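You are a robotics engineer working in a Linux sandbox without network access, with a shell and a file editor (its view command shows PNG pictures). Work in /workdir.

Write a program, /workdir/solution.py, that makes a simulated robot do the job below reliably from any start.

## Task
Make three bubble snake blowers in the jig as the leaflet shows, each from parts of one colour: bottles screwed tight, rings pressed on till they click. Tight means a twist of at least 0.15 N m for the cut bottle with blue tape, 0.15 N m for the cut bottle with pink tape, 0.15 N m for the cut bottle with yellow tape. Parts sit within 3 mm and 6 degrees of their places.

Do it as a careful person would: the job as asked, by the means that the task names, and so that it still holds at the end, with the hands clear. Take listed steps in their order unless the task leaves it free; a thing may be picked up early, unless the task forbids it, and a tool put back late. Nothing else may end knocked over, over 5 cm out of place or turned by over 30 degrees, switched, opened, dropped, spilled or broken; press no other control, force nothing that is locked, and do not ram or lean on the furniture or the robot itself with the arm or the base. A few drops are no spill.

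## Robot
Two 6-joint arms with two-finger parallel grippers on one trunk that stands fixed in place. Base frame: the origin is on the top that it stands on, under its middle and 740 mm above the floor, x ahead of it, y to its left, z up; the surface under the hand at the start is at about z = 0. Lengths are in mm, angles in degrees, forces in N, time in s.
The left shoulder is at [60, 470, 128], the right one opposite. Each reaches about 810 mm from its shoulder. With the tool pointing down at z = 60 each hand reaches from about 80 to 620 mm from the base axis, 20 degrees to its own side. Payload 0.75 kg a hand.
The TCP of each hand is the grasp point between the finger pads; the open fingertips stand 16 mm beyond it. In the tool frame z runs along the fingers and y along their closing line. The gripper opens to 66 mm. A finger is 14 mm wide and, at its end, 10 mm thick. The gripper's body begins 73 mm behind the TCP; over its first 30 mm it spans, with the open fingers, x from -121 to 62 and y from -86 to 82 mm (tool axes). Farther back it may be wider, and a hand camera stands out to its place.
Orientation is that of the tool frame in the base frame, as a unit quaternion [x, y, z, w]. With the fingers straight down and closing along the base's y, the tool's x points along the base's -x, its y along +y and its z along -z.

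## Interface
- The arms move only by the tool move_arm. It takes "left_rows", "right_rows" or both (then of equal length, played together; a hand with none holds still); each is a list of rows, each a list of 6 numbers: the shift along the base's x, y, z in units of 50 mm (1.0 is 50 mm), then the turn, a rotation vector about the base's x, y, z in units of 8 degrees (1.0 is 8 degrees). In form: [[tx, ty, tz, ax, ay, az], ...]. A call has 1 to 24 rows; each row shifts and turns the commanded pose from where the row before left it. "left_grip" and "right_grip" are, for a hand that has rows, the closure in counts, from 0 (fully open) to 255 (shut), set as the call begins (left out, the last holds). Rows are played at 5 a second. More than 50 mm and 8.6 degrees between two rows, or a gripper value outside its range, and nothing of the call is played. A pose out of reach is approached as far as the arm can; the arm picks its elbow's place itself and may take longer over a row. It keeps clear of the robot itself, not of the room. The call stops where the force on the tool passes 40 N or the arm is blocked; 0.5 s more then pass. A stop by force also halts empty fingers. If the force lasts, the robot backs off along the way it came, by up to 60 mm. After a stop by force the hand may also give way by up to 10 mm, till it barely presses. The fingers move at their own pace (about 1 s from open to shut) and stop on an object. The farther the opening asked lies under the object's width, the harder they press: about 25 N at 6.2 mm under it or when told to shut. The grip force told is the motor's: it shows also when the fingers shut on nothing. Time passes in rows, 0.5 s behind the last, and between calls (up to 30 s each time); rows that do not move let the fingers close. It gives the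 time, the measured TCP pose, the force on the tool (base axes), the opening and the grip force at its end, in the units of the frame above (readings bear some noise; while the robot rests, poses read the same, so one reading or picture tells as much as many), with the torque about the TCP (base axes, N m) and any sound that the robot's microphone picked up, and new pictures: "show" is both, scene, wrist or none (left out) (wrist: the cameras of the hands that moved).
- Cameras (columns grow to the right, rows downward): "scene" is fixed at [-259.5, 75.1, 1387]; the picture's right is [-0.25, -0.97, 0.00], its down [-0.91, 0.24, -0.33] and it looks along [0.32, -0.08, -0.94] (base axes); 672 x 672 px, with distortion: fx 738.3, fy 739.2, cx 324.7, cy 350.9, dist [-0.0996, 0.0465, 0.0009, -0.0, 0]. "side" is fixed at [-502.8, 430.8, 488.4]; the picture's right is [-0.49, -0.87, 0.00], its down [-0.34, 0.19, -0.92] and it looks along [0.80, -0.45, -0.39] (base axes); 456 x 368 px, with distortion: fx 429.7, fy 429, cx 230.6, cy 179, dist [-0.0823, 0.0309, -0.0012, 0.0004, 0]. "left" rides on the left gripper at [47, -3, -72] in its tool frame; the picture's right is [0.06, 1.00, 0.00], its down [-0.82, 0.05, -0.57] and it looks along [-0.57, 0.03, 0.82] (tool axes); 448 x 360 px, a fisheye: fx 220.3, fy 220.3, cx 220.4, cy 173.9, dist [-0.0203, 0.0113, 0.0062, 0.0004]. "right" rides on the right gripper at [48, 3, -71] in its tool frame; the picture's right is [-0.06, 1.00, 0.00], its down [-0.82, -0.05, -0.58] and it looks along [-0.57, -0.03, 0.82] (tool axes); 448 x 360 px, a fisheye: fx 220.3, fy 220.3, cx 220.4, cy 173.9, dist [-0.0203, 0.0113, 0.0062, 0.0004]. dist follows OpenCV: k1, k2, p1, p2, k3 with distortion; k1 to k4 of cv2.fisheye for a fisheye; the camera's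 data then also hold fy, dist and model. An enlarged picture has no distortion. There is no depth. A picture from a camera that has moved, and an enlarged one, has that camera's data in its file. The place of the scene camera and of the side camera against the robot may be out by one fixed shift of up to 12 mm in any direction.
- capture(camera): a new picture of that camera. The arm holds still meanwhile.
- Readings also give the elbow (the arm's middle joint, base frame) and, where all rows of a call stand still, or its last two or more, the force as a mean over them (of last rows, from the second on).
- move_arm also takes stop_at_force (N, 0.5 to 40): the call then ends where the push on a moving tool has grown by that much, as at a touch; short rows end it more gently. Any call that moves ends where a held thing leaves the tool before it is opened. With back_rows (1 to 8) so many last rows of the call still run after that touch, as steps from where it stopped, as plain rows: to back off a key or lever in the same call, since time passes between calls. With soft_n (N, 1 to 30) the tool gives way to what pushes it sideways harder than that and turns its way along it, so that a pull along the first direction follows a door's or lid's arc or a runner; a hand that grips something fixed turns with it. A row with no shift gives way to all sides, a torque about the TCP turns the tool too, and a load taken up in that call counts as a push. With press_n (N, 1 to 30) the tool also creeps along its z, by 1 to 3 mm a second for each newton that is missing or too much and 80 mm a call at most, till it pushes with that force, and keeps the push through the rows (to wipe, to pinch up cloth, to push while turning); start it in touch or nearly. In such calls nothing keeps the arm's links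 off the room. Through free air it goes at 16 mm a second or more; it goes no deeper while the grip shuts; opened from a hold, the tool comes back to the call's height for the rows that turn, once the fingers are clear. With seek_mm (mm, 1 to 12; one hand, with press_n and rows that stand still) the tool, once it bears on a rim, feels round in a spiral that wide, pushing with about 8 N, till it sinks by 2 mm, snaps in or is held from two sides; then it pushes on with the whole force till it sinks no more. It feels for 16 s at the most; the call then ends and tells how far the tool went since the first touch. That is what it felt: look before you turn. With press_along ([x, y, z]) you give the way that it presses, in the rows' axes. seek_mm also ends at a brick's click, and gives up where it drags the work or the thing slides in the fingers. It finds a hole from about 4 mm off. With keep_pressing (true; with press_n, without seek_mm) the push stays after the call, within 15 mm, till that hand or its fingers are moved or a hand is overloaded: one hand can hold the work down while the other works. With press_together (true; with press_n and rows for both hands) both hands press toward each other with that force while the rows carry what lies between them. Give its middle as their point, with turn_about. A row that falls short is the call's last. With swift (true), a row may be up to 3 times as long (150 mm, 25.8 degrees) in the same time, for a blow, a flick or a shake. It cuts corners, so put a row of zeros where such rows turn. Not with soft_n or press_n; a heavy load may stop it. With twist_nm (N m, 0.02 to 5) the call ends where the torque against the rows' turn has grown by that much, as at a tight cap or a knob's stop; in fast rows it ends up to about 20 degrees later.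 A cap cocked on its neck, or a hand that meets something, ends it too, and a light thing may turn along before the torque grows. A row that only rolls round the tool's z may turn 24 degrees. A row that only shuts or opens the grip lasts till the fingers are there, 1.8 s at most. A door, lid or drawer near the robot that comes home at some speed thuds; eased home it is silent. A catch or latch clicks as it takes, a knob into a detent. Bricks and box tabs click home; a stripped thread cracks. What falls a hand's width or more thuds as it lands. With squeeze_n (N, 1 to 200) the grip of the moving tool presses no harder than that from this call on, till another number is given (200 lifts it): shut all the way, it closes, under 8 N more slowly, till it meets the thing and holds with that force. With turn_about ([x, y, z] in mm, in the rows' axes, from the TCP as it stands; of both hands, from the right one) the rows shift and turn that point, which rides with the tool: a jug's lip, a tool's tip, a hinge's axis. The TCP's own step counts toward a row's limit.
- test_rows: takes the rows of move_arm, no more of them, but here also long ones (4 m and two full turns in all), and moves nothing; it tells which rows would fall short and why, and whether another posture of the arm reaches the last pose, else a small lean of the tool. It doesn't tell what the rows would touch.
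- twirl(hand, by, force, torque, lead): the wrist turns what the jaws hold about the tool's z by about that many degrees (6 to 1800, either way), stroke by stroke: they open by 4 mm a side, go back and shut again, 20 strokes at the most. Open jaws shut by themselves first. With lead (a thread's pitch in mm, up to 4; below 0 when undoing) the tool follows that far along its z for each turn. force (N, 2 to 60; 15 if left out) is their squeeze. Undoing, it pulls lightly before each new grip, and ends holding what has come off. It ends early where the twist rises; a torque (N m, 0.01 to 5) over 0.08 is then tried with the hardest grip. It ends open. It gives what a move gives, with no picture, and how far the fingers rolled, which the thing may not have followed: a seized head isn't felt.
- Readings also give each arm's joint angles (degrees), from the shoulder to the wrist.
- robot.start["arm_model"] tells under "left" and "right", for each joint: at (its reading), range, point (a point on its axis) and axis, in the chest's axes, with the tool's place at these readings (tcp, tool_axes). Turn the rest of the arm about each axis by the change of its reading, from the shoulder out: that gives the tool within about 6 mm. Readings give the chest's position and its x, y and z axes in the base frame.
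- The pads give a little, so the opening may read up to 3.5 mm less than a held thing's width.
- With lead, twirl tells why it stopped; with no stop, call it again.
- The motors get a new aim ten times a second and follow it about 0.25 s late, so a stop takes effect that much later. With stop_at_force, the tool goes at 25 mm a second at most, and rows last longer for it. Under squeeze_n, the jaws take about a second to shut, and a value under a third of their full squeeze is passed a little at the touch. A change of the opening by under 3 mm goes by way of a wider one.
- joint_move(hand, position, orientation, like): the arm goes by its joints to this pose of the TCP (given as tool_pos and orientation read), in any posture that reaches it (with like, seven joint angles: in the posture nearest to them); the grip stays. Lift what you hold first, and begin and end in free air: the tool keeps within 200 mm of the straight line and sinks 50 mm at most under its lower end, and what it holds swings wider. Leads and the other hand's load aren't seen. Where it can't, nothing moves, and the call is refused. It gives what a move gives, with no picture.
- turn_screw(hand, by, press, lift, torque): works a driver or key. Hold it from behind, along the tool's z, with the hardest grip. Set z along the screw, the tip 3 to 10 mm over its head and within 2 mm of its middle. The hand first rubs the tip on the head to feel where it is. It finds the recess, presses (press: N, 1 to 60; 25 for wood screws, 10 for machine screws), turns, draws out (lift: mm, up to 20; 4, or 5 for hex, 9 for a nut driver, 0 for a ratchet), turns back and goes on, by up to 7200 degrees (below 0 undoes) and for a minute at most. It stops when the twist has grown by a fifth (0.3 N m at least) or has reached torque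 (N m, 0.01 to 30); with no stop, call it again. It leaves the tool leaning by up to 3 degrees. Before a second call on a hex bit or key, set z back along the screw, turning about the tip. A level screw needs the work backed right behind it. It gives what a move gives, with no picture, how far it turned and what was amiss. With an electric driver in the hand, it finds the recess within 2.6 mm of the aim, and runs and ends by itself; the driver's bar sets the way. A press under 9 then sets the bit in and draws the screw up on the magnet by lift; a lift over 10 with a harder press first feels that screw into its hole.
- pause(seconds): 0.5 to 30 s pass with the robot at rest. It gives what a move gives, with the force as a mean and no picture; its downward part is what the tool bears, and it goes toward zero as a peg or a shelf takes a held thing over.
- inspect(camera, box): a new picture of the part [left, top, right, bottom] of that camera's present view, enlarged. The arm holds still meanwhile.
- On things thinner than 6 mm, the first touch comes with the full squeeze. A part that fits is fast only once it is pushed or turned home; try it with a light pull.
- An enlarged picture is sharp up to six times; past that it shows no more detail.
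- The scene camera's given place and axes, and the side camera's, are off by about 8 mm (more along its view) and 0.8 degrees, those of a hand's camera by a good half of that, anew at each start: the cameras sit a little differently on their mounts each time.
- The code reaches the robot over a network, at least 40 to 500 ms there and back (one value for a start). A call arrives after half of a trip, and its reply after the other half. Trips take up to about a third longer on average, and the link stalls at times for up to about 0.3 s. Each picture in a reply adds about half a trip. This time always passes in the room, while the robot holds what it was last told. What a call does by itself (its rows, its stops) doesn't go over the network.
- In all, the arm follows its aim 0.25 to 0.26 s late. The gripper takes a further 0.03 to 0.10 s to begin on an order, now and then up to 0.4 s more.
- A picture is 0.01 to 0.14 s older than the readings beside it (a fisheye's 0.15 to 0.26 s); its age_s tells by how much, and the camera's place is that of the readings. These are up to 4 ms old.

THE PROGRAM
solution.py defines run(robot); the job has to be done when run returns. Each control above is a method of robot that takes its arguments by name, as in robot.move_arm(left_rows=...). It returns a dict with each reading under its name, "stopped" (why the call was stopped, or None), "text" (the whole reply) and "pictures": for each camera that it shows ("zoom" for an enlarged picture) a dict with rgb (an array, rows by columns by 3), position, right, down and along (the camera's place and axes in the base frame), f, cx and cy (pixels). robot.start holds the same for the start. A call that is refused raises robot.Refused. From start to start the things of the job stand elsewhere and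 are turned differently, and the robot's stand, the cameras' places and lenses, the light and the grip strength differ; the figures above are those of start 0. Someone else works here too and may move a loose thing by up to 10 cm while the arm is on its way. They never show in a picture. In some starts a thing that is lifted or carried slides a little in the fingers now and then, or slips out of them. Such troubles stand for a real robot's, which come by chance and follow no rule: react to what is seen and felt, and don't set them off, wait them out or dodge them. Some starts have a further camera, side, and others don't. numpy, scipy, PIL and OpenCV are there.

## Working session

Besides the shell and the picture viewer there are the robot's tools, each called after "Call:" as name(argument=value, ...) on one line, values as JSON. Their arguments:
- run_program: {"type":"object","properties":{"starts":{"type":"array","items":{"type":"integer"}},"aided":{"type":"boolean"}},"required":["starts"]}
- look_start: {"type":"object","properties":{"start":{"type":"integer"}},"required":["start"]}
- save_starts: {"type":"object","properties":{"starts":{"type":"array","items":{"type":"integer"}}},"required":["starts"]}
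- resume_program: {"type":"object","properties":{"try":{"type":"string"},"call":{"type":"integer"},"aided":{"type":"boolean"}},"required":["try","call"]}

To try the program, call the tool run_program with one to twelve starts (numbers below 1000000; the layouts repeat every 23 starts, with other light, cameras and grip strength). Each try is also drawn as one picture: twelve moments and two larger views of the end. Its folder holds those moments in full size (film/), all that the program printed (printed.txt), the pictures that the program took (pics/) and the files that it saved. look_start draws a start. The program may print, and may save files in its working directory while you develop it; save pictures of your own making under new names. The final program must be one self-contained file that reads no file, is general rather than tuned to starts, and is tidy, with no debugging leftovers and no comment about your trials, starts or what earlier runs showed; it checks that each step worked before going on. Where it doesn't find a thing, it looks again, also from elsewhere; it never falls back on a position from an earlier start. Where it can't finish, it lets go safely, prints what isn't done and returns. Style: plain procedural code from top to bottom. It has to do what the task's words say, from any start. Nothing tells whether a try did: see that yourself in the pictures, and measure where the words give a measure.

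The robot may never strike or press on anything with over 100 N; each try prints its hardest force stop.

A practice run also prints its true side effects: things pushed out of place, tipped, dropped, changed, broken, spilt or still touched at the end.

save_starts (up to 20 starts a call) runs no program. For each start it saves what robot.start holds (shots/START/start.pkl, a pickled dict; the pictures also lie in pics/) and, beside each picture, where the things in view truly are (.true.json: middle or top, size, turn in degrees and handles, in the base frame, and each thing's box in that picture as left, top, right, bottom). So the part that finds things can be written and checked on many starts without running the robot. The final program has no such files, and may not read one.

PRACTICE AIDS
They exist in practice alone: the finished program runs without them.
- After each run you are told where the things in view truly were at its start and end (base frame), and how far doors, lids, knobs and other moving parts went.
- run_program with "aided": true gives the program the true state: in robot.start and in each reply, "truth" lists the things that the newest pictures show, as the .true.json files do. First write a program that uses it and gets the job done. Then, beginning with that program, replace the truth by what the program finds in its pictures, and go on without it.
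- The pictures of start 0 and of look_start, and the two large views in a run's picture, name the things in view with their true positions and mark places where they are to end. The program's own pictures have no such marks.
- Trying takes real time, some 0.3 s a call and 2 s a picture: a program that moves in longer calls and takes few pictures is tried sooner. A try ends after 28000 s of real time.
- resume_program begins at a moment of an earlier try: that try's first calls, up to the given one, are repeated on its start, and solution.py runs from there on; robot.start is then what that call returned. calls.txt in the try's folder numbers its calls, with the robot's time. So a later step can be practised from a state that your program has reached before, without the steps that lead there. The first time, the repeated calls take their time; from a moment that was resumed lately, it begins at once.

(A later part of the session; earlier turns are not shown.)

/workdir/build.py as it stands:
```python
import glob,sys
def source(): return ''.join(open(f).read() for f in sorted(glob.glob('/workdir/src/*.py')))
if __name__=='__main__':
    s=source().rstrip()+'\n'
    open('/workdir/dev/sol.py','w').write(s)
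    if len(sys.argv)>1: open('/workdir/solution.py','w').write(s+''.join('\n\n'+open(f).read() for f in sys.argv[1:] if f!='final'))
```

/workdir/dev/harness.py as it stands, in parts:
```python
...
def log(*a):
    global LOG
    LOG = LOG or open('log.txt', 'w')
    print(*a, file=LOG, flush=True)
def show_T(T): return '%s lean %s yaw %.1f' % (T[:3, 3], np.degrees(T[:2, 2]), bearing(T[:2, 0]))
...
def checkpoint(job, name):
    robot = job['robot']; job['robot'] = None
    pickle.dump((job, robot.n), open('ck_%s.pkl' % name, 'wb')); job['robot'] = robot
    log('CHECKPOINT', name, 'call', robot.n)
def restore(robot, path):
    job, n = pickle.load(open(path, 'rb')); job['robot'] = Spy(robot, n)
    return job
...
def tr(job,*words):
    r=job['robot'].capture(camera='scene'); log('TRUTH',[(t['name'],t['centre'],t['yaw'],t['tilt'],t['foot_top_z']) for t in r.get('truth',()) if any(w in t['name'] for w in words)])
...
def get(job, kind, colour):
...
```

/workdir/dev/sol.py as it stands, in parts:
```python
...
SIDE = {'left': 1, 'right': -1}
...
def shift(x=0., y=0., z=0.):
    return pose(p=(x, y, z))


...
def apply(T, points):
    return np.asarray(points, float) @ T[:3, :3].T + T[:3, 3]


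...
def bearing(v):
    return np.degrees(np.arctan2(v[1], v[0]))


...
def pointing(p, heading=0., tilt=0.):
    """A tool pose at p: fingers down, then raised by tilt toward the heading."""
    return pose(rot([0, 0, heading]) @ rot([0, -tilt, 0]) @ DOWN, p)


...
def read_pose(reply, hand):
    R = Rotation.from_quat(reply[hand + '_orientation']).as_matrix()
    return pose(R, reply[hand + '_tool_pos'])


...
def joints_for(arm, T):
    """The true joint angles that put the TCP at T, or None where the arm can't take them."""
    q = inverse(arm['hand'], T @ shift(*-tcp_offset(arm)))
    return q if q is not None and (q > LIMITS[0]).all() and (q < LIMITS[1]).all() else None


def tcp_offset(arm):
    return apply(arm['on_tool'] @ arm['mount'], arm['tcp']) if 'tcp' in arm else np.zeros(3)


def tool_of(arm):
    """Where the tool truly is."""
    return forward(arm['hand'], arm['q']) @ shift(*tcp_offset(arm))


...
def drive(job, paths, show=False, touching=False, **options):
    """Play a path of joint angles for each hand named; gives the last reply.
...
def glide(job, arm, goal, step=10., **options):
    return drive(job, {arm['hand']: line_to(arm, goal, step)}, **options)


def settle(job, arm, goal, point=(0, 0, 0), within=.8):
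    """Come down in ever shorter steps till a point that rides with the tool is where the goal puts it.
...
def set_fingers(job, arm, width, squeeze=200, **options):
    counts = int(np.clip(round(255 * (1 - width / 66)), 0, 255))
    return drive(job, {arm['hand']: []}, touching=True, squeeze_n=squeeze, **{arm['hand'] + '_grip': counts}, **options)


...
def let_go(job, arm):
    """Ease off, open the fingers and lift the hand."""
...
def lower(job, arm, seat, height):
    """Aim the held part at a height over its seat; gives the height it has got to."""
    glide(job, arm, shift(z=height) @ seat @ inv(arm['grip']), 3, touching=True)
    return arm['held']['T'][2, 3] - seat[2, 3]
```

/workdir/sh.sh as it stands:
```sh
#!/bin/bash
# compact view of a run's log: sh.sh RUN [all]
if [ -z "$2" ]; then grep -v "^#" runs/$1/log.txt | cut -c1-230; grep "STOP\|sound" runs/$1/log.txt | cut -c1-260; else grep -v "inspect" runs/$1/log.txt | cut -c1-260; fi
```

```bash
cd /workdir && cat runs/020_start0/log.txt | cut -c1-260 | head -90; ls runs/020_start0 runs/020_start0/film
```

```text
#79 134s roll  left_rows=10 press_n=5 press_along=[0, 0, -1]  | [306.9   4.1 152.7] F[-1.1  1.7  3.2] Tq[-0.31, -0.24, 0.05] w45.2 g7  
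   roll -85 tq [-0.31, -0.24, 0.05] at [306.9, 4.1, 152.7]  [([305.0, 5.0, 35.0], -92.0, 1), ([306.0, 5.0, 108.0], -23.0, 1)]
#81 136s roll  left_rows=9 press_n=5 press_along=[0, 0, -1]  | [306.7   5.1 147.4] F[ 5.4 -8.7 12.8] Tq[0.33, 0.04, 0.02] w45.2 g8  
   roll -150 tq [0.33, 0.04, 0.02] at [306.7, 5.1, 147.4]  [([305.0, 5.0, 35.0], -93.0, 1), ([306.0, 7.0, 108.0], -87.0, 1)]
#83 139s set_fingers  left_rows=1 squeeze_n=200 left_grip=15  | [306.7   5.1 147.6] F[ 0.7 -0.2  0.3] Tq[0.03, 0.05, 0.01] w62.4 g0  
#84 142s roll  left_rows=15  | [305.3   5.9 139.6] F[ 1.1 -3.6  1.6] Tq[0.17, 0.02, -0.02] w62.4 g0  
   roll 149 tq [0.17, 0.02, -0.02] at [305.3, 5.9, 139.6]  [([305.0, 5.0, 35.0], -93.0, 0), ([305.0, 5.0, 108.0], -87.0, 0)]
#86 144s set_fingers  left_rows=1 squeeze_n=10 left_grip=255  | [308.2   8.3 139.9] F[-0.1  4.4 -0.3] Tq[0.06, 0.05, 0.0] w45.7 g9  
#87 147s roll  left_rows=10 press_n=5 press_along=[0, 0, -1]  | [306.5   3.9 135.6] F[-0.8  1.1  9.8] Tq[-0.14, -0.13, 0.03] w45.4 g9  
   roll 74 tq [-0.14, -0.13, 0.03] at [306.5, 3.9, 135.6]  [([305.0, 5.0, 35.0], -92.0, 0), ([305.0, 5.0, 107.0], -160.0, 0)]
#89 150s roll  left_rows=10 press_n=5 press_along=[0, 0, -1]  | [308.5   5.7 134. ] F[  6.1 -10.6  14.2] Tq[0.34, 0.08, 0.06] w44.9 g10  
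   roll -0 tq [0.34, 0.08, 0.06] at [308.5, 5.7, 134.0]  [([305.0, 5.0, 36.0], -92.0, 3), ([307.0, 8.0, 107.0], 128.0, 4)]
#91 153s roll  left_rows=10 press_n=5 press_along=[0, 0, -1]  | [309.3   5.4 132.9] F[-1.7  4.3  1.2] Tq[-0.47, -0.48, 0.04] w44.9 g10  
   roll -75 tq [-0.47, -0.48, 0.04] at [309.3, 5.4, 132.9]  [([305.0, 5.0, 37.0], -92.0, 5), ([310.0, 8.0, 107.0], 55.0, 5)]
#93 156s roll  left_rows=10 press_n=5 press_along=[0, 0, -1]  | [306.7   5.3 129.9] F[-3.2  5.6  3.6] Tq[-0.23, -0.12, 0.05] w44.5 g9  
   roll -150 tq [-0.23, -0.12, 0.05] at [306.7, 5.3, 129.9]  [([305.0, 5.0, 36.0], -93.0, 3), ([309.0, 5.0, 106.0], -20.0, 3)]
#95 158s set_fingers  left_rows=1 squeeze_n=200 left_grip=15  | [306.7   5.3 130. ] F[ 2.8 -3.2  1.4] Tq[0.14, 0.09, -0.04] w61.9 g0  
#96 161s roll  left_rows=15  | [305.2   5.7 120.7] F[ 3.  -5.9  3.5] Tq[0.09, 0.0, 0.03] w61.9 g0  
   roll 149 tq [0.09, 0.0, 0.03] at [305.2, 5.7, 120.7]  [([305.0, 5.0, 35.0], -92.0, 0), ([305.0, 5.0, 105.0], -20.0, 0)]
#98 163s set_fingers  left_rows=1 squeeze_n=10 left_grip=255  | [308.3   8.3 119.1] F[-2.9  5.1  0. ] Tq[-0.16, -0.1, -0.01] w46.1 g7  
#99 166s roll  left_rows=10 press_n=5 press_along=[0, 0, -1]  | [307.9   4.  116.4] F[-1.4  2.8  8.2] Tq[-0.3, -0.37, 0.07] w45.7 g10  
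   roll 75 tq [-0.3, -0.37, 0.07] at [307.9, 4.0, 116.4]  [([305.0, 5.0, 36.0], -92.0, 2), ([307.0, 5.0, 105.0], -93.0, 2)]
#101 168s roll  left_rows=10 press_n=5 press_along=[0, 0, -1]  | [307.3   5.4 115.6] F[ 3.9 -6.2  9.8] Tq[0.2, -0.22, 0.02] w45.3 g9  
   roll -0 tq [0.2, -0.22, 0.02] at [307.3, 5.4, 115.6]  [([305.0, 5.0, 36.0], -92.0, 3), ([307.0, 8.0, 105.0], -168.0, 3)]
#103 171s roll  left_rows=10 press_n=5 press_along=[0, 0, -1]  | [310.6   6.1 115.6] F[-0.4  3.6  4.6] Tq[-0.15, -0.42, 0.04] w45.8 g10  
   roll -75 tq [-0.15, -0.42, 0.04] at [310.6, 6.1, 115.6]  [([305.0, 5.0, 37.0], -92.0, 6), ([312.0, 8.0, 105.0], 117.0, 6)]
#105 174s roll  left_rows=10 press_n=5 press_along=[0, 0, -1]  | [304.8   4.6 111.3] F[-0.4  1.3  7.8] Tq[-0.04, -0.16, 0.1] w45.9 g11  
   roll -150 tq [-0.04, -0.16, 0.1] at [304.8, 4.6, 111.3]  [([305.0, 5.0, 35.0], -93.0, 2), ([307.0, 5.0, 103.0], 43.0, 2)]
#107 176s set_fingers  left_rows=1 squeeze_n=200 left_grip=15  | [304.8   4.6 111.3] F[ 0.2  0.3 -0.3] Tq[0.09, 0.07, 0.01] w62.2 g0  
#108 180s roll  left_rows=15  | [304.1   5.4 104.2] F[-1.   2.4 -0.2] Tq[-0.11, -0.12, 0.02] w62.2 g0  
   roll 149 tq [-0.11, -0.12, 0.02] at [304.1, 5.4, 104.2]  [([305.0, 5.0, 35.0], -92.0, 0), ([305.0, 5.0, 103.0], 44.0, 0)]
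#110 181s set_fingers  left_rows=1 squeeze_n=10 left_grip=255  | [308.4   7.8 104.2] F[1.2 0.2 0.9] Tq[0.1, -0.07, -0.03] w48.0 g9  
#111 184s roll  left_rows=10 press_n=5 press_along=[0, 0, -1]  | [321.6  10.5  97.3] F[2.2 2.9 5.5] Tq[-0.28, -0.23, 0.38] w42.8 g9  
   roll 77 tq [-0.28, -0.23, 0.38] at [321.6, 10.5, 97.3]  [([305.0, 5.0, 36.0], -94.0, 2), ([303.0, 4.0, 103.0], 31.0, 2)]
CHECKPOINT near call 112
#113 185s roll  left_rows=2 press_n=5 press_along=[0, 0, -1]  | [322.   10.4  97.1] F[ 4.1 -0.3  7. ] Tq[-0.12, -0.02, 0.34] w42.9 g8  
   roll 71 tq [-0.12, -0.02, 0.34] at [322.0, 10.4, 97.1]  [([305.0, 5.0, 36.0], -94.0, 2), ([302.0, 5.0, 103.0], 31.0, 2)]
#115 187s roll  left_rows=2 press_n=5 press_along=[0, 0, -1]  | [321.9   9.8  96.7] F[ 3.9 -0.4  7.3] Tq[-0.35, -0.04, 0.29] w41.1 g10  
   roll 66 tq [-0.35, -0.04, 0.29] at [321.9, 9.8, 96.7]  [([305.0, 5.0, 36.0], -93.0, 4), ([300.0, 7.0, 104.0], 32.0, 4)]
#117 188s roll  left_rows=2 press_n=5 press_along=[0, 0, -1]  | [322.4   9.3  96.5] F[ 8.4 -8.  10.6] Tq[-0.02, 0.06, 0.36] w40.9 g9  
   roll 62 tq [-0.02, 0.06, 0.36] at [322.4, 9.3, 96.5]  [([305.0, 5.0, 36.0], -93.0, 5), ([300.0, 7.0, 104.0], 31.0, 5)]
#119 190s roll  left_rows=2 press_n=5 press_along=[0, 0, -1]  | [321.7   9.9  96.2] F[ 6.3 -4.9  8.2] Tq[-0.11, 0.05, 0.24] w39.3 g9  
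   roll 56 tq [-0.11, 0.05, 0.24] at [321.7, 9.9, 96.2]  [([305.0, 5.0, 37.0], -91.0, 7), ([297.0, 10.0, 104.0], 34.0, 7)]
#121 191s roll  left_rows=2 press_n=5 press_along=[0, 0, -1]  | [322.6   8.7  96.4] F[ 7.4 -6.1  9.3] Tq[0.05, 0.25, 0.32] w37.9 g8  
   roll 51 tq [0.05, 0.25, 0.32] at [322.6, 8.7, 96.4]  [([305.0, 5.0, 38.0], -91.0, 8), ([297.0, 11.0, 105.0], 34.0, 8)]
#123 193s roll  left_rows=2 press_n=5 press_along=[0, 0, -1]  | [322.7   8.1  96.3] F[ 7.6 -7.4  8.6] Tq[-0.04, 0.62, 0.34] w35.2 g9  
   roll 47 tq [-0.04, 0.62, 0.34] at [322.7, 8.1, 96.3]  [([304.0, 5.0, 38.0], -91.0, 9), ([296.0, 13.0, 105.0], 35.0, 9)]
#125 194s roll  left_rows=2 press_n=5 press_along=[0, 0, -1]  | [323.8   7.5  96.9] F[ 6.  -3.9  6.1] Tq[-0.08, 0.44, 0.44] w33.5 g9  
   roll 42 tq [-0.08, 0.44, 0.44] at [323.8, 7.5, 96.9]  [([304.0, 6.0, 38.0], -91.0, 10), ([296.0, 14.0, 105.0], 34.0, 10)]
#127 196s roll  left_rows=2 press_n=5 press_along=[0, 0, -1]  | [324.8   6.7  97.2] F[ 14.3 -15.9  12.3] Tq[0.41, 0.81, 0.51] w32.2 g9  
   roll 38 tq [0.41, 0.81, 0.51] at [324.8, 6.7, 97.2]  [([304.0, 6.0, 39.0], -91.0, 11), ([296.0, 15.0, 105.0], 34.0, 11)]
runs/020_start0:
calls.txt
ck_near.pkl
film
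film.png
log.txt
pics
printed.txt
solution.py

runs/020_start0/film:
00_131s.png
01_134s.png
02_143s.png
03_153s.png
04_161s.png
05_168s.png
06_174s.png
07_184s.png
08_187s.png
09_191s.png
10_195s.png
11_196s.png
```

View /workdir/start0/pics/000_scene.png

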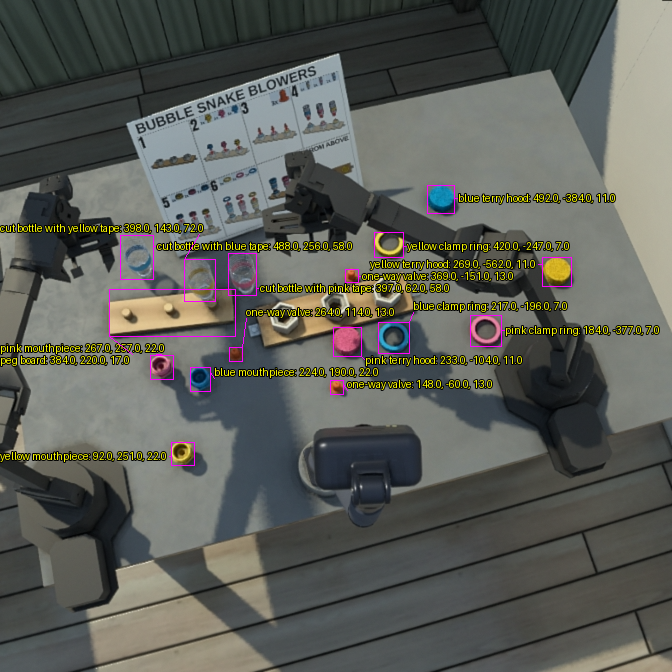

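View /workdir/start0/pics/000_side.png

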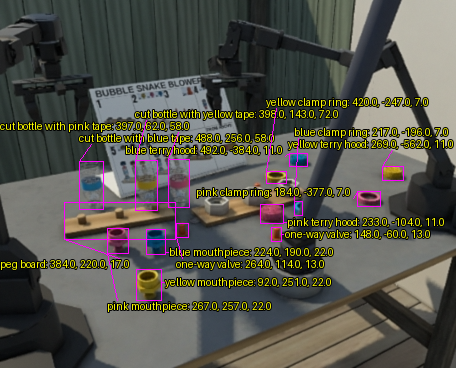

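```bash
cd /workdir
cat > dev/x4.py <<'E'
def tz(job,*words):
    r=job['robot'].r.capture(camera='scene'); job['robot'].n+=1
    return [(t['centre'],t['yaw'],t['tilt']) for t in r['truth'] if any(w in t['name'] for w in words)]
ROLL=150
def twist_of(arm):
    return -read_pose(arm['reply'], arm['hand'])[:3, 2] @ arm['reply'][arm['hand'] + '_ft_torque']
def roll_left(arm):
    return ROLL + SIDE[arm['hand']] * arm['q'][5]
def turn(job, arm, axis, angle, step, z=None, **options):
    tool = tool_of(arm)
    heading, count = bearing(-tool[:3, 0]), int(np.ceil(abs(angle) / step))
    z = tool[2, 3] if z is None else z
    path = [joints_for(arm, pointing([*axis, z], heading - angle * k / count) @ shift(-3.3)) for k in range(1, count + 1)]
    r = drive(job, {arm['hand']: path}, **options)
    log('   left %.0f twist %.2f at %s w %.1f'%(roll_left(arm), twist_of(arm), apply(tool_of(arm),[3.3,0,0])-[*axis,0], arm['width']), r['stopped'] or '', r.get('sound',''), tz(job,'blue tape','blue mouth'))
    return r
def run(robot):
    job=restore(robot,'/workdir/runs/017_start0/ck_b1.pkl'); arm,thing,seat=job['now']; h=arm['hand']
    axis=seat[:2,3]; log('tcp',tcp_offset(arm),'axis',axis,'grip',show_T(inv(arm['grip'])))
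    press=dict(press_n=4,press_along=[0,0,-1])
    set_fingers(job,arm,0,14)
    done=False
    for stroke in range(5):
        while roll_left(arm)>10 and not done:
            r=turn(job,arm,axis,min(roll_left(arm),110),5,twist_nm=.13,**press)
            done=r['stopped'] or twist_of(arm)>.18
        if done: break
        arm['held']=None; set_fingers(job,arm,62)
        z=seat[2,3]+109
        turn(job,arm,axis,roll_left(arm)-2*ROLL,7.5,z+8)
        tool=tool_of(arm); goal=pointing([*axis,z],bearing(-tool[:3,0]))@shift(-3.3)
        settle(job,arm,goal,within=1.5)
        set_fingers(job,arm,0,14)
    checkpoint(job,'near')
    for k in range(8): turn(job,arm,axis,2,1,**press)
    checkpoint(job,'tight')
E
python3 build.py dev/harness.py dev/x4.py
```

```text
(no output)
```

Call:
resume_program(try="runs/017_start0", call=78, aided=true)

```text
start 0: the program ran to its end; ended at 182 s after 33 calls; force stops 0; side effects: sb tube blue is still touched; picture: runs/021_start0/film.png
truly, at the start (base frame, mm): blue mouthpiece middle [224.0, 190.0, 22.0], turned -105.0 degrees; one-way valve middle [369.0, -151.0, 13.0], turned 167.0 degrees; blue terry hood middle [492.0, -384.0, 11.0], turned -91.0 degrees; pink mouthpiece middle [267.0, 257.0, 22.0], turned -156.0 degrees; one-way valve middle [148.0, -60.0, 13.0], turned 31.0 degrees; pink terry hood middle [233.0, -104.0, 11.0], turned -154.0 degrees; yellow mouthpiece middle [92.0, 251.0, 22.0], turned -29.0 degrees; one-way valve middle [264.0, 114.0, 13.0], turned -115.0 degrees; yellow terry hood middle [269.0, -562.0, 11.0], turned 32.0 degrees; cut bottle with blue tape middle [488.0, 256.0, 58.0], turned 62.0 degrees; blue clamp ring middle [217.0, -196.0, 7.0], turned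 -90.0 degrees; cut bottle with pink tape middle [397.0, 62.0, 58.0], turned 50.0 degrees; pink clamp ring middle [184.0, -377.0, 7.0], turned 130.0 degrees; cut bottle with yellow tape middle [398.0, 143.0, 72.0], turned -126.0 degrees; yellow clamp ring middle [420.0, -247.0, 7.0], turned 65.0 degrees; peg board middle [384.0, 220.0, 17.0], turned -98.0 degrees
truly, at the end (base frame, mm): blue mouthpiece middle [306.0, 5.0, 35.0], turned -90.0 degrees; one-way valve middle [369.0, -151.0, 13.0], turned 167.0 degrees; blue terry hood middle [492.0, -384.0, 11.0], turned -91.0 degrees; pink mouthpiece middle [267.0, 257.0, 22.0], turned -156.0 degrees; one-way valve middle [148.0, -60.0, 13.0], turned 31.0 degrees; pink terry hood middle [233.0, -104.0, 11.0], turned -154.0 degrees; yellow mouthpiece middle [92.0, 251.0, 22.0], turned -29.0 degrees; one-way valve middle [306.0, 5.0, 56.0], turned -130.0 degrees; yellow terry hood middle [269.0, -562.0, 11.0], turned 32.0 degrees; cut bottle with blue tape middle [306.0, 5.0, 106.0], turned 39.0 degrees; blue clamp ring middle [217.0, -196.0, 7.0], turned -90.0 degrees; cut bottle with pink tape middle [397.0, 62.0, 58.0], turned 50.0 degrees; pink clamp ring middle [184.0, -377.0, 7.0], turned 130.0 degrees; cut bottle with yellow tape middle [398.0, 143.0, 72.0], turned -126.0 degrees; yellow clamp ring middle [420.0, -247.0, 7.0], turned 65.0 degrees; peg board middle [384.0, 220.0, 17.0], turned -98.0 degrees
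```

```bash
cd /workdir && ./sh.sh 021_start0 all
```

```text
tcp [ 0.5 -0.5  0.2] axis [307.    6.1] grip [  0.    0.9 108.8] lean [-1.4  0.5] yaw 118.8
#79 133s set_fingers  left_rows=1 squeeze_n=14 left_grip=255  | [307.    4.9 155.4] F[  7.3 -13.9   6.2] Tq[0.31, -0.05, 0.04] w44.0 g13  
#80 140s turn  left_rows=22 twist_nm=0.13 press_n=4 press_along=[0, 0, -1]  | [301.    4.1 153.8] F[-4.5  7.4  0.3] Tq[-0.38, -0.17, 0.0] w44.0 g13  
   left 31 twist -0.01 at [  0.4   1.7 154. ] w 44.0   [([305.0, 5.0, 35.0], -92.0, 1), ([303.0, 6.0, 108.0], -57.0, 1)]
#82 143s turn  left_rows=7 twist_nm=0.13 press_n=4 press_along=[0, 0, -1]  | [302.1   4.2 153. ] F[0.  3.2 5.8] Tq[-0.26, 0.0, 0.04] w44.0 g13  
   left 0 twist 0.04 at [  1.2  -0.2 153.3] w 44.0   [([305.0, 5.0, 35.0], -93.0, 1), ([304.0, 6.0, 108.0], -89.0, 1)]
#84 145s set_fingers  left_rows=1 squeeze_n=200 left_grip=15  | [302.1   4.2 153.1] F[ 0.4  0.8 -0.9] Tq[-0.02, 0.03, -0.01] w61.8 g0  
#85 151s turn  left_rows=24  | [303.7   1.3 139.2] F[ 3.5 -7.2 -0.6] Tq[-0.17, -0.03, -0.02] w61.8 g0  
#86 154s turn  left_rows=16  | [302.4   8.8 142.1] F[ 1.7 -4.3 -2.6] Tq[-0.16, -0.04, 0.02] w61.8 g0  
   left 299 twist 0.02 at [ -1.8   2.2 142.3] w 61.8   [([305.0, 5.0, 35.0], -92.0, 0), ([305.0, 5.0, 108.0], -89.0, 0)]
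#88 155s glide<settle  left_rows=1  | [300.7   7.1 138.5] F[  8.3 -13.1   3. ] Tq[0.18, -0.05, 0.03] w61.8 g0  
#89 156s glide<settle  left_rows=1  | [303.5   8.4 136.1] F[  6.1 -13.5   1.3] Tq[0.19, 0.01, 0.0] w61.8 g0  
#90 157s glide<settle  left_rows=1  | [304.    7.7 133.5] F[  8.2 -13.7   1.6] Tq[0.11, 0.15, 0.02] w61.8 g0  
    settle True miss [ -0.2   1.  -20.7] [0. 0. 0.]
#91 158s set_fingers  left_rows=1 squeeze_n=14 left_grip=255  | [304.    8.1 133.8] F[  5.5 -12.3   0.5] Tq[0.12, 0.14, 0.02] w45.1 g14  
#92 165s turn  left_rows=22 twist_nm=0.13 press_n=4 press_along=[0, 0, -1]  | [308.7   2.1 132.3] F[-2.4  3.7  6.4] Tq[-0.05, -0.03, 0.07] w44.3 g13  
   left 189 twist 0.07 at [  0.6   0.3 132.7] w 44.3   [([305.0, 5.0, 35.0], -93.0, 0), ([305.0, 5.0, 107.0], 162.0, 0)]
#94 172s turn  left_rows=22 twist_nm=0.13 press_n=4 press_along=[0, 0, -1]  | [299.6  -1.6 130.9] F[ 1.  -3.2  3.5] Tq[0.05, 0.1, -0.04] w44.2 g12 STOP stopped in row 22 (left hand): the torque grew by the amount asked; the commanded pose is now the measured o
   left 82 twist -0.04 at [ -2.7  -1.2 131.1] w 44.2 stopped in row 22 (left hand): the torque grew by the amount asked; the commanded pose is now the measured one  [([305.0, 5.0, 35.0], -92.0, 0), ([305.0, 5.0, 106.0], 56.0, 0)]
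CHECKPOINT near call 95
#96 174s turn  left_rows=2 press_n=4 press_along=[0, 0, -1]  | [299.5  -1.9 130.8] F[-8.4 12.9  5.1] Tq[0.05, 0.17, 0.08] w44.3 g13  
   left 81 twist 0.08 at [ -2.7  -1.6 131.1] w 44.3   [([305.0, 5.0, 35.0], -92.0, 1), ([305.0, 4.0, 106.0], 55.0, 1)]
#98 175s turn  left_rows=2 press_n=4 press_along=[0, 0, -1]  | [299.6  -2.1 130.7] F[-1.  -2.5 13.9] Tq[0.38, 0.63, 0.06] w44.5 g13  
   left 79 twist 0.06 at [ -2.5  -1.8 131. ] w 44.5   [([305.0, 5.0, 35.0], -92.0, 1), ([305.0, 4.0, 106.0], 53.0, 1)]
#100 176s turn  left_rows=2 press_n=4 press_along=[0, 0, -1]  | [299.6  -2.  130.7] F[-2.6  0.2  8.3] Tq[-0.01, 0.41, 0.06] w44.5 g13  
   left 77 twist 0.06 at [ -2.4  -1.8 131. ] w 44.5   [([305.0, 5.0, 35.0], -92.0, 1), ([305.0, 4.0, 106.0], 51.0, 1)]
#102 177s turn  left_rows=2 press_n=4 press_along=[0, 0, -1]  | [300.4  -0.4 130.4] F[-5.6  4.6  5. ] Tq[0.02, 0.3, 0.06] w44.3 g13  
   left 74 twist 0.06 at [ -1.5  -0.3 130.7] w 44.3   [([305.0, 5.0, 35.0], -92.0, 0), ([305.0, 5.0, 106.0], 48.0, 0)]
#104 178s turn  left_rows=2 press_n=4 press_along=[0, 0, -1]  | [300.6  -0.7 130.2] F[-0.1 -5.7 13.3] Tq[0.59, 0.43, 0.1] w44.6 g13  
   left 72 twist 0.09 at [ -1.2  -0.7 130.5] w 44.6   [([305.0, 5.0, 35.0], -91.0, 0), ([306.0, 4.0, 106.0], 46.0, 0)]
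#106 180s turn  left_rows=2 press_n=4 press_along=[0, 0, -1]  | [301.1  -0.  130.7] F[-7.8 10.2  1.8] Tq[-0.19, 0.22, 0.09] w44.1 g13  
   left 70 twist 0.09 at [ -0.6  -0.1 131. ] w 44.1   [([305.0, 5.0, 35.0], -92.0, 1), ([306.0, 5.0, 106.0], 44.0, 1)]
#108 181s turn  left_rows=2 press_n=4 press_along=[0, 0, -1]  | [300.9   0.5 130.7] F[  2.1 -10.    6. ] Tq[0.2, 0.27, 0.05] w44.1 g12  
   left 67 twist 0.05 at [ -0.7   0.3 131. ] w 44.1   [([305.0, 5.0, 35.0], -91.0, 1), ([306.0, 5.0, 106.0], 41.0, 1)]
#110 182s turn  left_rows=2 press_n=4 press_along=[0, 0, -1]  | [301.    0.5 130.5] F[-9.5 10.6  6.3] Tq[0.11, 0.04, 0.06] w44.0 g13  
   left 65 twist 0.06 at [ -0.5   0.1 130.8] w 44.0   [([306.0, 5.0, 35.0], -90.0, 1), ([306.0, 5.0, 106.0], 39.0, 1)]
CHECKPOINT tight call 111
```

```bash
cd /workdir && python3 - <<'E'
s=open('dev/x4.py').read()
i=s.index('def run(robot):')
s=s[:i]+'''def run(robot):
    job=restore(robot,'/workdir/runs/021_start0/ck_tight.pkl'); arm,thing,seat=job['now']; h=arm['hand']
    axis=seat[:2,3]
    press=dict(press_n=4,press_along=[0,0,-1])
    done=False
    for stroke in range(5):
        while roll_left(arm)>10 and not done:
            r=turn(job,arm,axis,min(roll_left(arm),110),5,twist_nm=.2,**press)
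            done=r['stopped'] or twist_of(arm)>.2
        if done: break
        arm['held']=None; set_fingers(job,arm,62); arm['lead']=np.zeros(6)
        z=seat[2,3]+109
        glide(job,arm,pointing([*axis,z+12],bearing(-tool_of(arm)[:3,0]))@shift(-3.3)); log('z',tool_of(arm)[2,3]-z)
        turn(job,arm,axis,roll_left(arm)-2*ROLL,8,z+12)
        tool=tool_of(arm); goal=pointing([*axis,z],bearing(-tool[:3,0]))@shift(-3.3)
        settle(job,arm,goal,within=1.5)
        set_fingers(job,arm,0,14)
    checkpoint(job,'near')
    for k in range(8): turn(job,arm,axis,2,1,**press)
    checkpoint(job,'tight')
    set_fingers(job,arm,0,30)
    for k in range(12): turn(job,arm,axis,3,1.5,**press)
'''
open('dev/x4.py','w').write(s)
E
python3 build.py dev/harness.py dev/x4.py
```

```text
(no output)
```

Call:
resume_program(try="runs/021_start0", call=111, aided=true)

```text
start 0: the program ran to its end; ended at 277 s after 71 calls; force stops 0; side effects: sb tube blue broken; sb tube blue is still touched; picture: runs/022_start0/film.png
truly, at the start (base frame, mm): blue mouthpiece middle [224.0, 190.0, 22.0], turned -105.0 degrees; one-way valve middle [369.0, -151.0, 13.0], turned 167.0 degrees; blue terry hood middle [492.0, -384.0, 11.0], turned -91.0 degrees; pink mouthpiece middle [267.0, 257.0, 22.0], turned -156.0 degrees; one-way valve middle [148.0, -60.0, 13.0], turned 31.0 degrees; pink terry hood middle [233.0, -104.0, 11.0], turned -154.0 degrees; yellow mouthpiece middle [92.0, 251.0, 22.0], turned -29.0 degrees; one-way valve middle [264.0, 114.0, 13.0], turned -115.0 degrees; yellow terry hood middle [269.0, -562.0, 11.0], turned 32.0 degrees; cut bottle with blue tape middle [488.0, 256.0, 58.0], turned 62.0 degrees; blue clamp ring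 middle [217.0, -196.0, 7.0], turned -90.0 degrees; cut bottle with pink tape middle [397.0, 62.0, 58.0], turned 50.0 degrees; pink clamp ring middle [184.0, -377.0, 7.0], turned 130.0 degrees; cut bottle with yellow tape middle [398.0, 143.0, 72.0], turned -126.0 degrees; yellow clamp ring middle [420.0, -247.0, 7.0], turned 65.0 degrees; peg board middle [384.0, 220.0, 17.0], turned -98.0 degrees
truly, at the end (base frame, mm): blue mouthpiece middle [305.0, 5.0, 35.0], turned -95.0 degrees; one-way valve middle [369.0, -151.0, 13.0], turned 167.0 degrees; blue terry hood middle [492.0, -384.0, 11.0], turned -91.0 degrees; pink mouthpiece middle [267.0, 257.0, 22.0], turned -156.0 degrees; one-way valve middle [148.0, -60.0, 13.0], turned 31.0 degrees; pink terry hood middle [233.0, -104.0, 11.0], turned -154.0 degrees; yellow mouthpiece middle [92.0, 251.0, 22.0], turned -29.0 degrees; one-way valve middle [306.0, 5.0, 56.0], turned -136.0 degrees; yellow terry hood middle [269.0, -562.0, 11.0], turned 32.0 degrees; cut bottle with blue tape middle [305.0, 4.0, 103.0], turned 4.0 degrees; blue clamp ring middle [217.0, -196.0, 7.0], turned -90.0 degrees; cut bottle with pink tape middle [397.0, 62.0, 58.0], turned 50.0 degrees; pink clamp ring middle [184.0, -377.0, 7.0], turned 130.0 degrees; cut bottle with yellow tape middle [398.0, 143.0, 72.0], turned -126.0 degrees; yellow clamp ring middle [420.0, -247.0, 7.0], turned 65.0 degrees; peg board middle [384.0, 220.0, 17.0], turned -98.0 degrees
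```

```bash
cd /workdir && ./sh.sh 022_start0 | cut -c1-200
```

```text
   left -4 twist 0.03 at [  1.3   1.1 129. ] w 44.1   [([305.0, 5.0, 35.0], -92.0, 1), ([306.0, 5.0, 105.0], -28.0, 1)]
z 5.517581372918272
   left 300 twist -0.07 at [  0.7   0.5 165.9] w 62.1   [([305.0, 5.0, 35.0], -90.0, 0), ([305.0, 5.0, 105.0], -26.0, 0)]
    settle True miss [-0.4  0.3  0.1] [ 0.1 -0.   0. ]
   left 191 twist 0.07 at [ -0.3  -0.6 150.8] w 44.8   [([305.0, 4.0, 35.0], -91.0, 0), ([306.0, 4.0, 104.0], -136.0, 0)]
   left 82 twist 0.05 at [ -2.1  -2.7 149.8] w 45.0   [([305.0, 5.0, 36.0], -92.0, 2), ([304.0, 3.0, 104.0], 111.0, 2)]
   left -0 twist 0.05 at [  0.2  -0.3 148.5] w 44.6   [([305.0, 5.0, 35.0], -93.0, 0), ([305.0, 5.0, 103.0], 27.0, 0)]
z 7.2984881297957145
   left 299 twist 0.01 at [  1.3  -0.  170.4] w 61.9   [([305.0, 5.0, 35.0], -93.0, 0), ([305.0, 5.0, 103.0], 27.0, 0)]
    settle True miss [ 0.8 -0.1  1.9] [-0.2 -0.2  0. ]
   left 297 twist 0.00 at [ -0.1  -0.8 156.3] w 46.3 stopped in row 3 (left hand): the torque grew by the amount asked; the commanded pose is now the measured one  [([305.0, 5.0, 35.0], -92.0, 0), ([3
CHECKPOINT near call 141
   left 295 twist 0.10 at [ -0.2  -1.6 155.9] w 46.2   [([305.0, 5.0, 35.0], -93.0, 0), ([305.0, 5.0, 103.0], 27.0, 0)]
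   left 295 twist 0.35 at [ -0.1  -1.6 155.8] w 46.2   [([305.0, 5.0, 35.0], -94.0, 0), ([305.0, 5.0, 103.0], 26.0, 0)]
   left 293 twist 0.40 at [  0.2  -0.2 156. ] w 46.3   [([305.0, 5.0, 35.0], -94.0, 0), ([305.0, 5.0, 103.0], 26.0, 0)]
   left 292 twist 0.55 at [  0.2   1.2 155.9] w 46.3   [([305.0, 5.0, 35.0], -94.0, 1), ([305.0, 6.0, 103.0], 25.0, 1)]
   left 290 twist 0.57 at [  0.5   1.2 155.8] w 46.5   [([305.0, 5.0, 35.0], -94.0, 1), ([305.0, 6.0, 103.0], 25.0, 1)]
   left 288 twist 0.59 at [  0.9   1.  155.7] w 46.4   [([305.0, 5.0, 35.0], -94.0, 1), ([306.0, 5.0, 103.0], 24.0, 1)]
   left 286 twist 0.50 at [  1.    0.8 155.6] w 46.6   [([305.0, 5.0, 35.0], -94.0, 0), ([305.0, 5.0, 103.0], 24.0, 0)]
   left 283 twist 0.49 at [  0.9   0.5 155.6] w 46.8   [([305.0, 5.0, 35.0], -94.0, 1), ([305.0, 4.0, 103.0], 24.0, 1)]
CHECKPOINT tight call 157
   left 275 twist 0.08 at [  0.4   0.4 155. ] w 37.4   [([305.0, 5.0, 35.0], -93.0, 0), ([305.0, 4.0, 103.0], 16.0, 1)]
   left 272 twist 0.05 at [  0.3   0.4 154.9] w 37.6   [([305.0, 5.0, 35.0], -93.0, 0), ([305.0, 4.0, 103.0], 13.0, 0)]
   left 269 twist 0.03 at [  0.7   0.3 154.9] w 37.2   [([305.0, 5.0, 35.0], -93.0, 1), ([305.0, 4.0, 103.0], 10.0, 1)]
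   left 265 twist 0.06 at [  0.5   0.4 154.8] w 37.2   [([305.0, 5.0, 35.0], -93.0, 0), ([305.0, 4.0, 102.0], 7.0, 0)]
   left 264 twist 0.30 at [  0.4   1.  154.9] w 39.4   [([305.0, 5.0, 35.0], -93.0, 0), ([305.0, 5.0, 103.0], 6.0, 0)]
   left 263 twist 0.55 at [  0.1   1.  154.9] w 40.0   [([305.0, 5.0, 35.0], -94.0, 0), ([305.0, 5.0, 103.0], 5.0, 0)]
   left 259 twist 0.50 at [  0.2   0.5 154.5] w 40.0   [([305.0, 5.0, 35.0], -94.0, 0), ([305.0, 5.0, 103.0], 5.0, 0)]
   left 256 twist 0.46 at [  0.7  -0.4 154. ] w 39.6   [([305.0, 5.0, 35.0], -94.0, 1), ([305.0, 4.0, 103.0], 5.0, 1)]
   left 254 twist 0.65 at [ -0.   -0.3 154.2] w 39.5   [([305.0, 5.0, 35.0], -95.0, 0), ([305.0, 5.0, 103.0], 5.0, 0)]
   left 252 twist 0.83 at [  0.1   0.2 154. ] w 39.5   [([305.0, 5.0, 35.0], -95.0, 0), ([305.0, 5.0, 103.0], 4.0, 0)]
   left 249 twist 0.87 at [  0.1  -0.5 153.8] w 40.1   [([305.0, 5.0, 35.0], -95.0, 0), ([305.0, 5.0, 103.0], 4.0, 0)]
   left 246 twist 0.84 at [ -0.6  -0.6 153.5] w 40.2   [([305.0, 5.0, 35.0], -95.0, 1), ([305.0, 4.0, 103.0], 4.0, 1)]
#140 250s turn  left_rows=22 twist_nm=0.2 press_n=4 press_along=[0, 0, -1]  | [304.2   5.8 156. ] F[ 1.6 -4.1  1.6] Tq[0.02, 0.08, 0.0] w46.3 g14 STOP stopped in row 3 (left hand): the torque grew by 
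```

```bash
cd /workdir && grep -n "#13[6-9]\|#14[0-9]\|#15[0-9]\|#16[0-9]" runs/022_start0/log.txt | cut -c1-330; grep -i "crack\|click\|sound" runs/022_start0/log.txt runs/022_start0/calls.txt | head; cat runs/022_start0/printed.txt | head; tail -5 runs/022_start0/calls.txt | cut -c1-400
```

```text
29:#137 246s glide<settle  left_rows=2  | [303.5   7.3 158.2] F[  8.6 -14.8   2.7] Tq[0.07, 0.15, 0.01] w61.9 g0  
30:#138 247s glide<settle  left_rows=1  | [304.9   6.5 156.1] F[  7.9 -14.2   3. ] Tq[0.11, 0.13, 0.0] w61.9 g0  
32:#139 249s set_fingers  left_rows=1 squeeze_n=14 left_grip=255  | [304.7   6.4 156.2] F[ 5.4 -9.6 -0.2] Tq[-0.06, 0.04, -0.01] w46.4 g15  
33:#140 250s turn  left_rows=22 twist_nm=0.2 press_n=4 press_along=[0, 0, -1]  | [304.2   5.8 156. ] F[ 1.6 -4.1  1.6] Tq[0.02, 0.08, 0.0] w46.3 g14 STOP stopped in row 3 (left hand): the torque grew by the amount asked; the commanded pose is now the measured one {'stopped in row 3 (left hand)': 'the torque grew by the amount as
36:#142 251s turn  left_rows=2 press_n=4 press_along=[0, 0, -1]  | [304.2   5.1 155.6] F[-5.4  8.3  4.1] Tq[-0.19, -0.05, 0.1] w46.2 g14  
38:#144 252s turn  left_rows=2 press_n=4 press_along=[0, 0, -1]  | [304.3   5.1 155.5] F[ 0.5 -4.9 14.9] Tq[0.15, 0.31, 0.35] w46.2 g14  
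40:#146 254s turn  left_rows=2 press_n=4 press_along=[0, 0, -1]  | [304.7   6.4 155.7] F[-5.7  6.9  2.5] Tq[-0.36, -0.14, 0.4] w46.3 g14  
42:#148 255s turn  left_rows=2 press_n=4 press_along=[0, 0, -1]  | [304.8   7.8 155.6] F[  6.5 -13.6   7.5] Tq[0.01, 0.0, 0.55] w46.3 g14  
44:#150 256s turn  left_rows=2 press_n=4 press_along=[0, 0, -1]  | [305.2   7.8 155.5] F[-3.7  5.5  4. ] Tq[-0.2, -0.03, 0.57] w46.5 g14  
46:#152 258s turn  left_rows=2 press_n=4 press_along=[0, 0, -1]  | [305.8   7.6 155.4] F[-4.8  8.1  6.5] Tq[-0.18, 0.01, 0.59] w46.4 g14  
48:#154 259s turn  left_rows=2 press_n=4 press_along=[0, 0, -1]  | [306.    7.4 155.3] F[-3.3  4.5 10.4] Tq[0.07, 0.17, 0.5] w46.6 g14  
50:#156 260s turn  left_rows=2 press_n=4 press_along=[0, 0, -1]  | [306.1   7.1 155.3] F[-5.6 10.3  5.5] Tq[-0.28, 0.04, 0.49] w46.8 g15  
53:#158 261s set_fingers  left_rows=1 squeeze_n=30 left_grip=255  | [306.1   6.7 154.7] F[ 0.7  1.8 11.9] Tq[0.23, 0.17, 0.02] w41.5 g20  {'heard': 'crack'}
54:#159 263s turn  left_rows=2 press_n=4 press_along=[0, 0, -1]  | [306.1   6.8 154.7] F[  6.4 -12.1   7.1] Tq[-0.15, 0.02, 0.08] w37.4 g21  
56:#161 264s turn  left_rows=2 press_n=4 press_along=[0, 0, -1]  | [306.2   6.8 154.6] F[-3.7  8.2  5.9] Tq[-0.23, -0.19, 0.05] w37.6 g21  
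58:#163 266s turn  left_rows=2 press_n=4 press_along=[0, 0, -1]  | [306.8   6.6 154.6] F[ 0.2  2.2 14. ] Tq[0.02, 0.01, 0.03] w37.2 g20  
60:#165 267s turn  left_rows=2 press_n=4 press_along=[0, 0, -1]  | [306.8   6.6 154.5] F[ 3.7 -3.6 13.2] Tq[-0.17, -0.15, 0.06] w37.2 g21  
62:#167 268s turn  left_rows=2 press_n=4 press_along=[0, 0, -1]  | [306.8   7.1 154.6] F[-2.8  7.3  4.4] Tq[-0.54, -0.3, 0.29] w39.4 g26  
64:#169 269s turn  left_rows=2 press_n=4 press_along=[0, 0, -1]  | [306.6   7.1 154.6] F[  6.  -11.2   9.5] Tq[0.27, 0.03, 0.55] w40.0 g26  
runs/022_start0/log.txt:#158 261s set_fingers  left_rows=1 squeeze_n=30 left_grip=255  | [306.1   6.7 154.7] F[ 0.7  1.8 11.9] Tq[0.23, 0.17, 0.02] w41.5 g20  {'heard': 'crack'}
178 274.2 s capture
179 275.3 s move_arm
180 275.4 s capture
181 276.6 s move_arm
182 276.7 s capture
```

View /workdir/runs/022_start0/film.png

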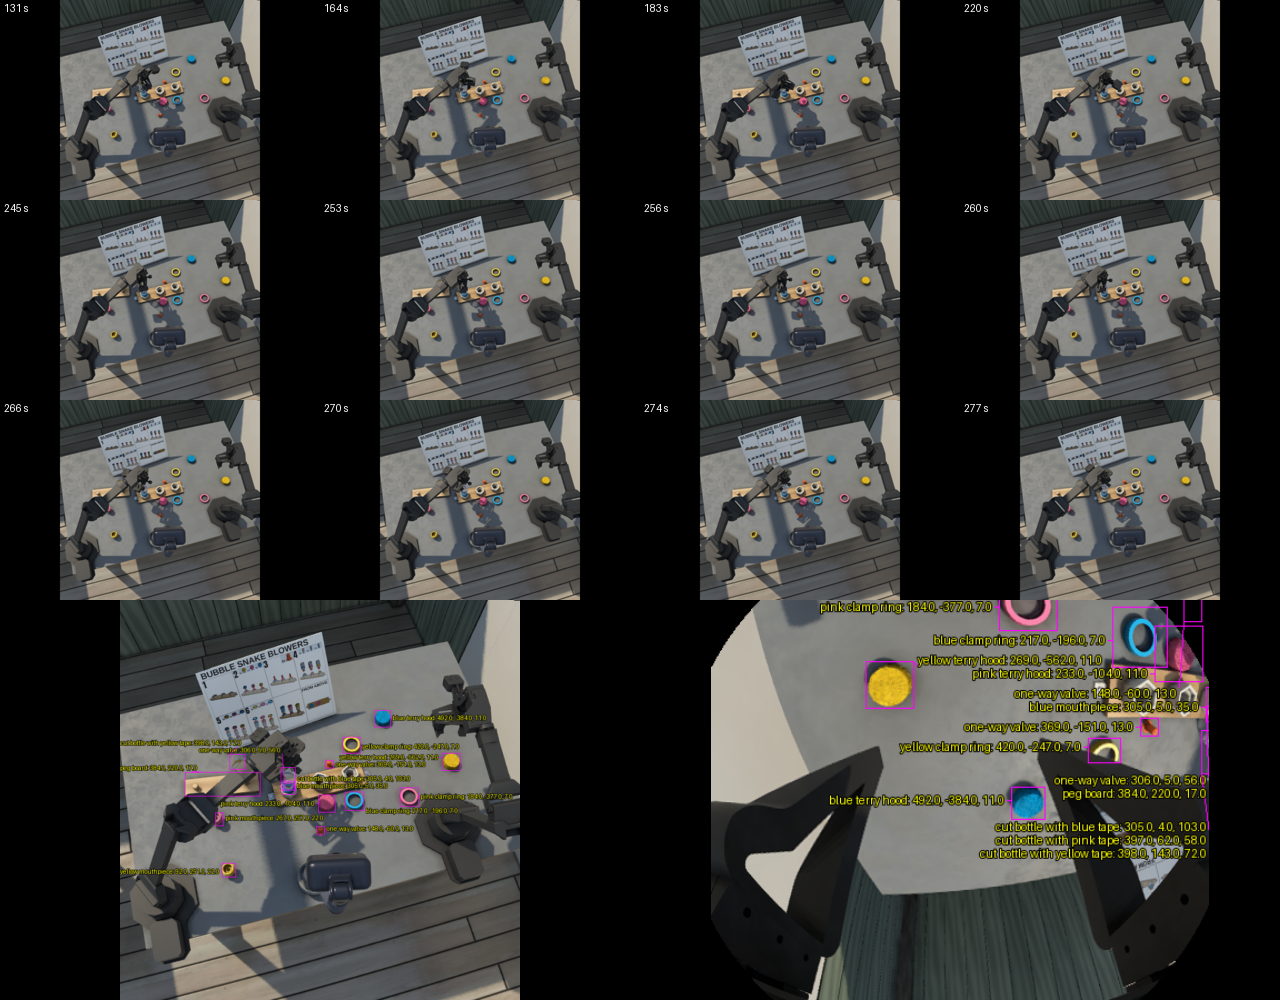

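```bash
cd /workdir
python3 - <<'E'
s=open('dev/x4.py').read()
i=s.index('def run(robot):')
s=s[:i]+'''def run(robot):
    job=restore(robot,'/workdir/runs/022_start0/ck_near.pkl'); arm,thing,seat=job['now']; h=arm['hand']
    axis=seat[:2,3]
    press=dict(press_n=4,press_along=[0,0,-1])
    for k in range(2): turn(job,arm,axis,2,1,**press)
    arm['held']=None; set_fingers(job,arm,62); arm['lead']=np.zeros(6)
    glide(job,arm,shift(z=45)@tool_of(arm))
    thing.update(T=seat,socket='blue')
    checkpoint(job,'bottle')
    arm,thing,seat=get(job,'hood','blue')
    checkpoint(job,'h0'); tr(job,'blue')
    for z in (12,2,-4):
        lower(job,arm,seat,z); tr(job,'blue')
    let_go(job,arm); thing.update(T=seat,socket='blue'); tr(job,'blue')
    checkpoint(job,'hood')
    arm,thing,seat=get(job,'ring','blue')
    checkpoint(job,'r0'); tr(job,'blue')
    for z in (6,0,-6):
        lower(job,arm,seat,z); tr(job,'blue')
    checkpoint(job,'r1')
'''
open('dev/x4.py','w').write(s)
E
python3 build.py dev/harness.py dev/x4.py
```

```text
(no output)
```

Call:
resume_program(try="runs/022_start0", call=141, aided=true)

```text
start 0: the program crashed; ended at 265 s after 10 calls; force stops 0; side effects: none; picture: runs/023_start0/film.png
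truly, at the start (base frame, mm): blue mouthpiece middle [224.0, 190.0, 22.0], turned -105.0 degrees; one-way valve middle [369.0, -151.0, 13.0], turned 167.0 degrees; blue terry hood middle [492.0, -384.0, 11.0], turned -91.0 degrees; pink mouthpiece middle [267.0, 257.0, 22.0], turned -156.0 degrees; one-way valve middle [148.0, -60.0, 13.0], turned 31.0 degrees; pink terry hood middle [233.0, -104.0, 11.0], turned -154.0 degrees; yellow mouthpiece middle [92.0, 251.0, 22.0], turned -29.0 degrees; one-way valve middle [264.0, 114.0, 13.0], turned -115.0 degrees; yellow terry hood middle [269.0, -562.0, 11.0], turned 32.0 degrees; cut bottle with blue tape middle [488.0, 256.0, 58.0], turned 62.0 degrees; blue clamp ring middle [217.0, -196.0, 7.0], turned -90.0 degrees; cut bottle with pink tape middle [397.0, 62.0, 58.0], turned 50.0 degrees; pink clamp ring middle [184.0, -377.0, 7.0], turned 130.0 degrees; cut bottle with yellow tape middle [398.0, 143.0, 72.0], turned -126.0 degrees; yellow clamp ring middle [420.0, -247.0, 7.0], turned 65.0 degrees; peg board middle [384.0, 220.0, 17.0], turned -98.0 degrees
truly, at the end (base frame, mm): blue mouthpiece middle [305.0, 5.0, 35.0], turned -93.0 degrees; one-way valve middle [369.0, -151.0, 13.0], turned 167.0 degrees; blue terry hood middle [439.0, -335.0, 12.0], turned -88.0 degrees; pink mouthpiece middle [267.0, 257.0, 22.0], turned -156.0 degrees; one-way valve middle [148.0, -60.0, 13.0], turned 31.0 degrees; pink terry hood middle [233.0, -104.0, 11.0], turned -154.0 degrees; yellow mouthpiece middle [92.0, 251.0, 22.0], turned -29.0 degrees; one-way valve middle [306.0, 6.0, 56.0], turned -132.0 degrees; yellow terry hood middle [269.0, -562.0, 11.0], turned 32.0 degrees; cut bottle with blue tape middle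 [305.0, 5.0, 103.0], turned 17.0 degrees; blue clamp ring middle [217.0, -196.0, 7.0], turned -90.0 degrees; cut bottle with pink tape middle [397.0, 62.0, 58.0], turned 50.0 degrees; pink clamp ring middle [184.0, -377.0, 7.0], turned 130.0 degrees; cut bottle with yellow tape middle [398.0, 143.0, 72.0], turned -126.0 degrees; yellow clamp ring middle [420.0, -247.0, 7.0], turned 65.0 degrees; peg board middle [384.0, 220.0, 17.0], turned -98.0 degrees
Traceback (most recent call last):
  File "solution.py", line 1487, in run
    arm,thing,seat=get(job,'hood','blue')
                   ~~~^^^^^^^^^^^^^^^^^^^
  File "solution.py", line 1456, in get
    seat = sight_seat(job, arm, colour, move['goal']); log('seat', show_T(seat))
  File "solution.py", line 1361, in sight_seat
    kind = held['part'][0]
           ~~~~^^^^^^^^
TypeError: 'NoneType' object is not subscriptable
```

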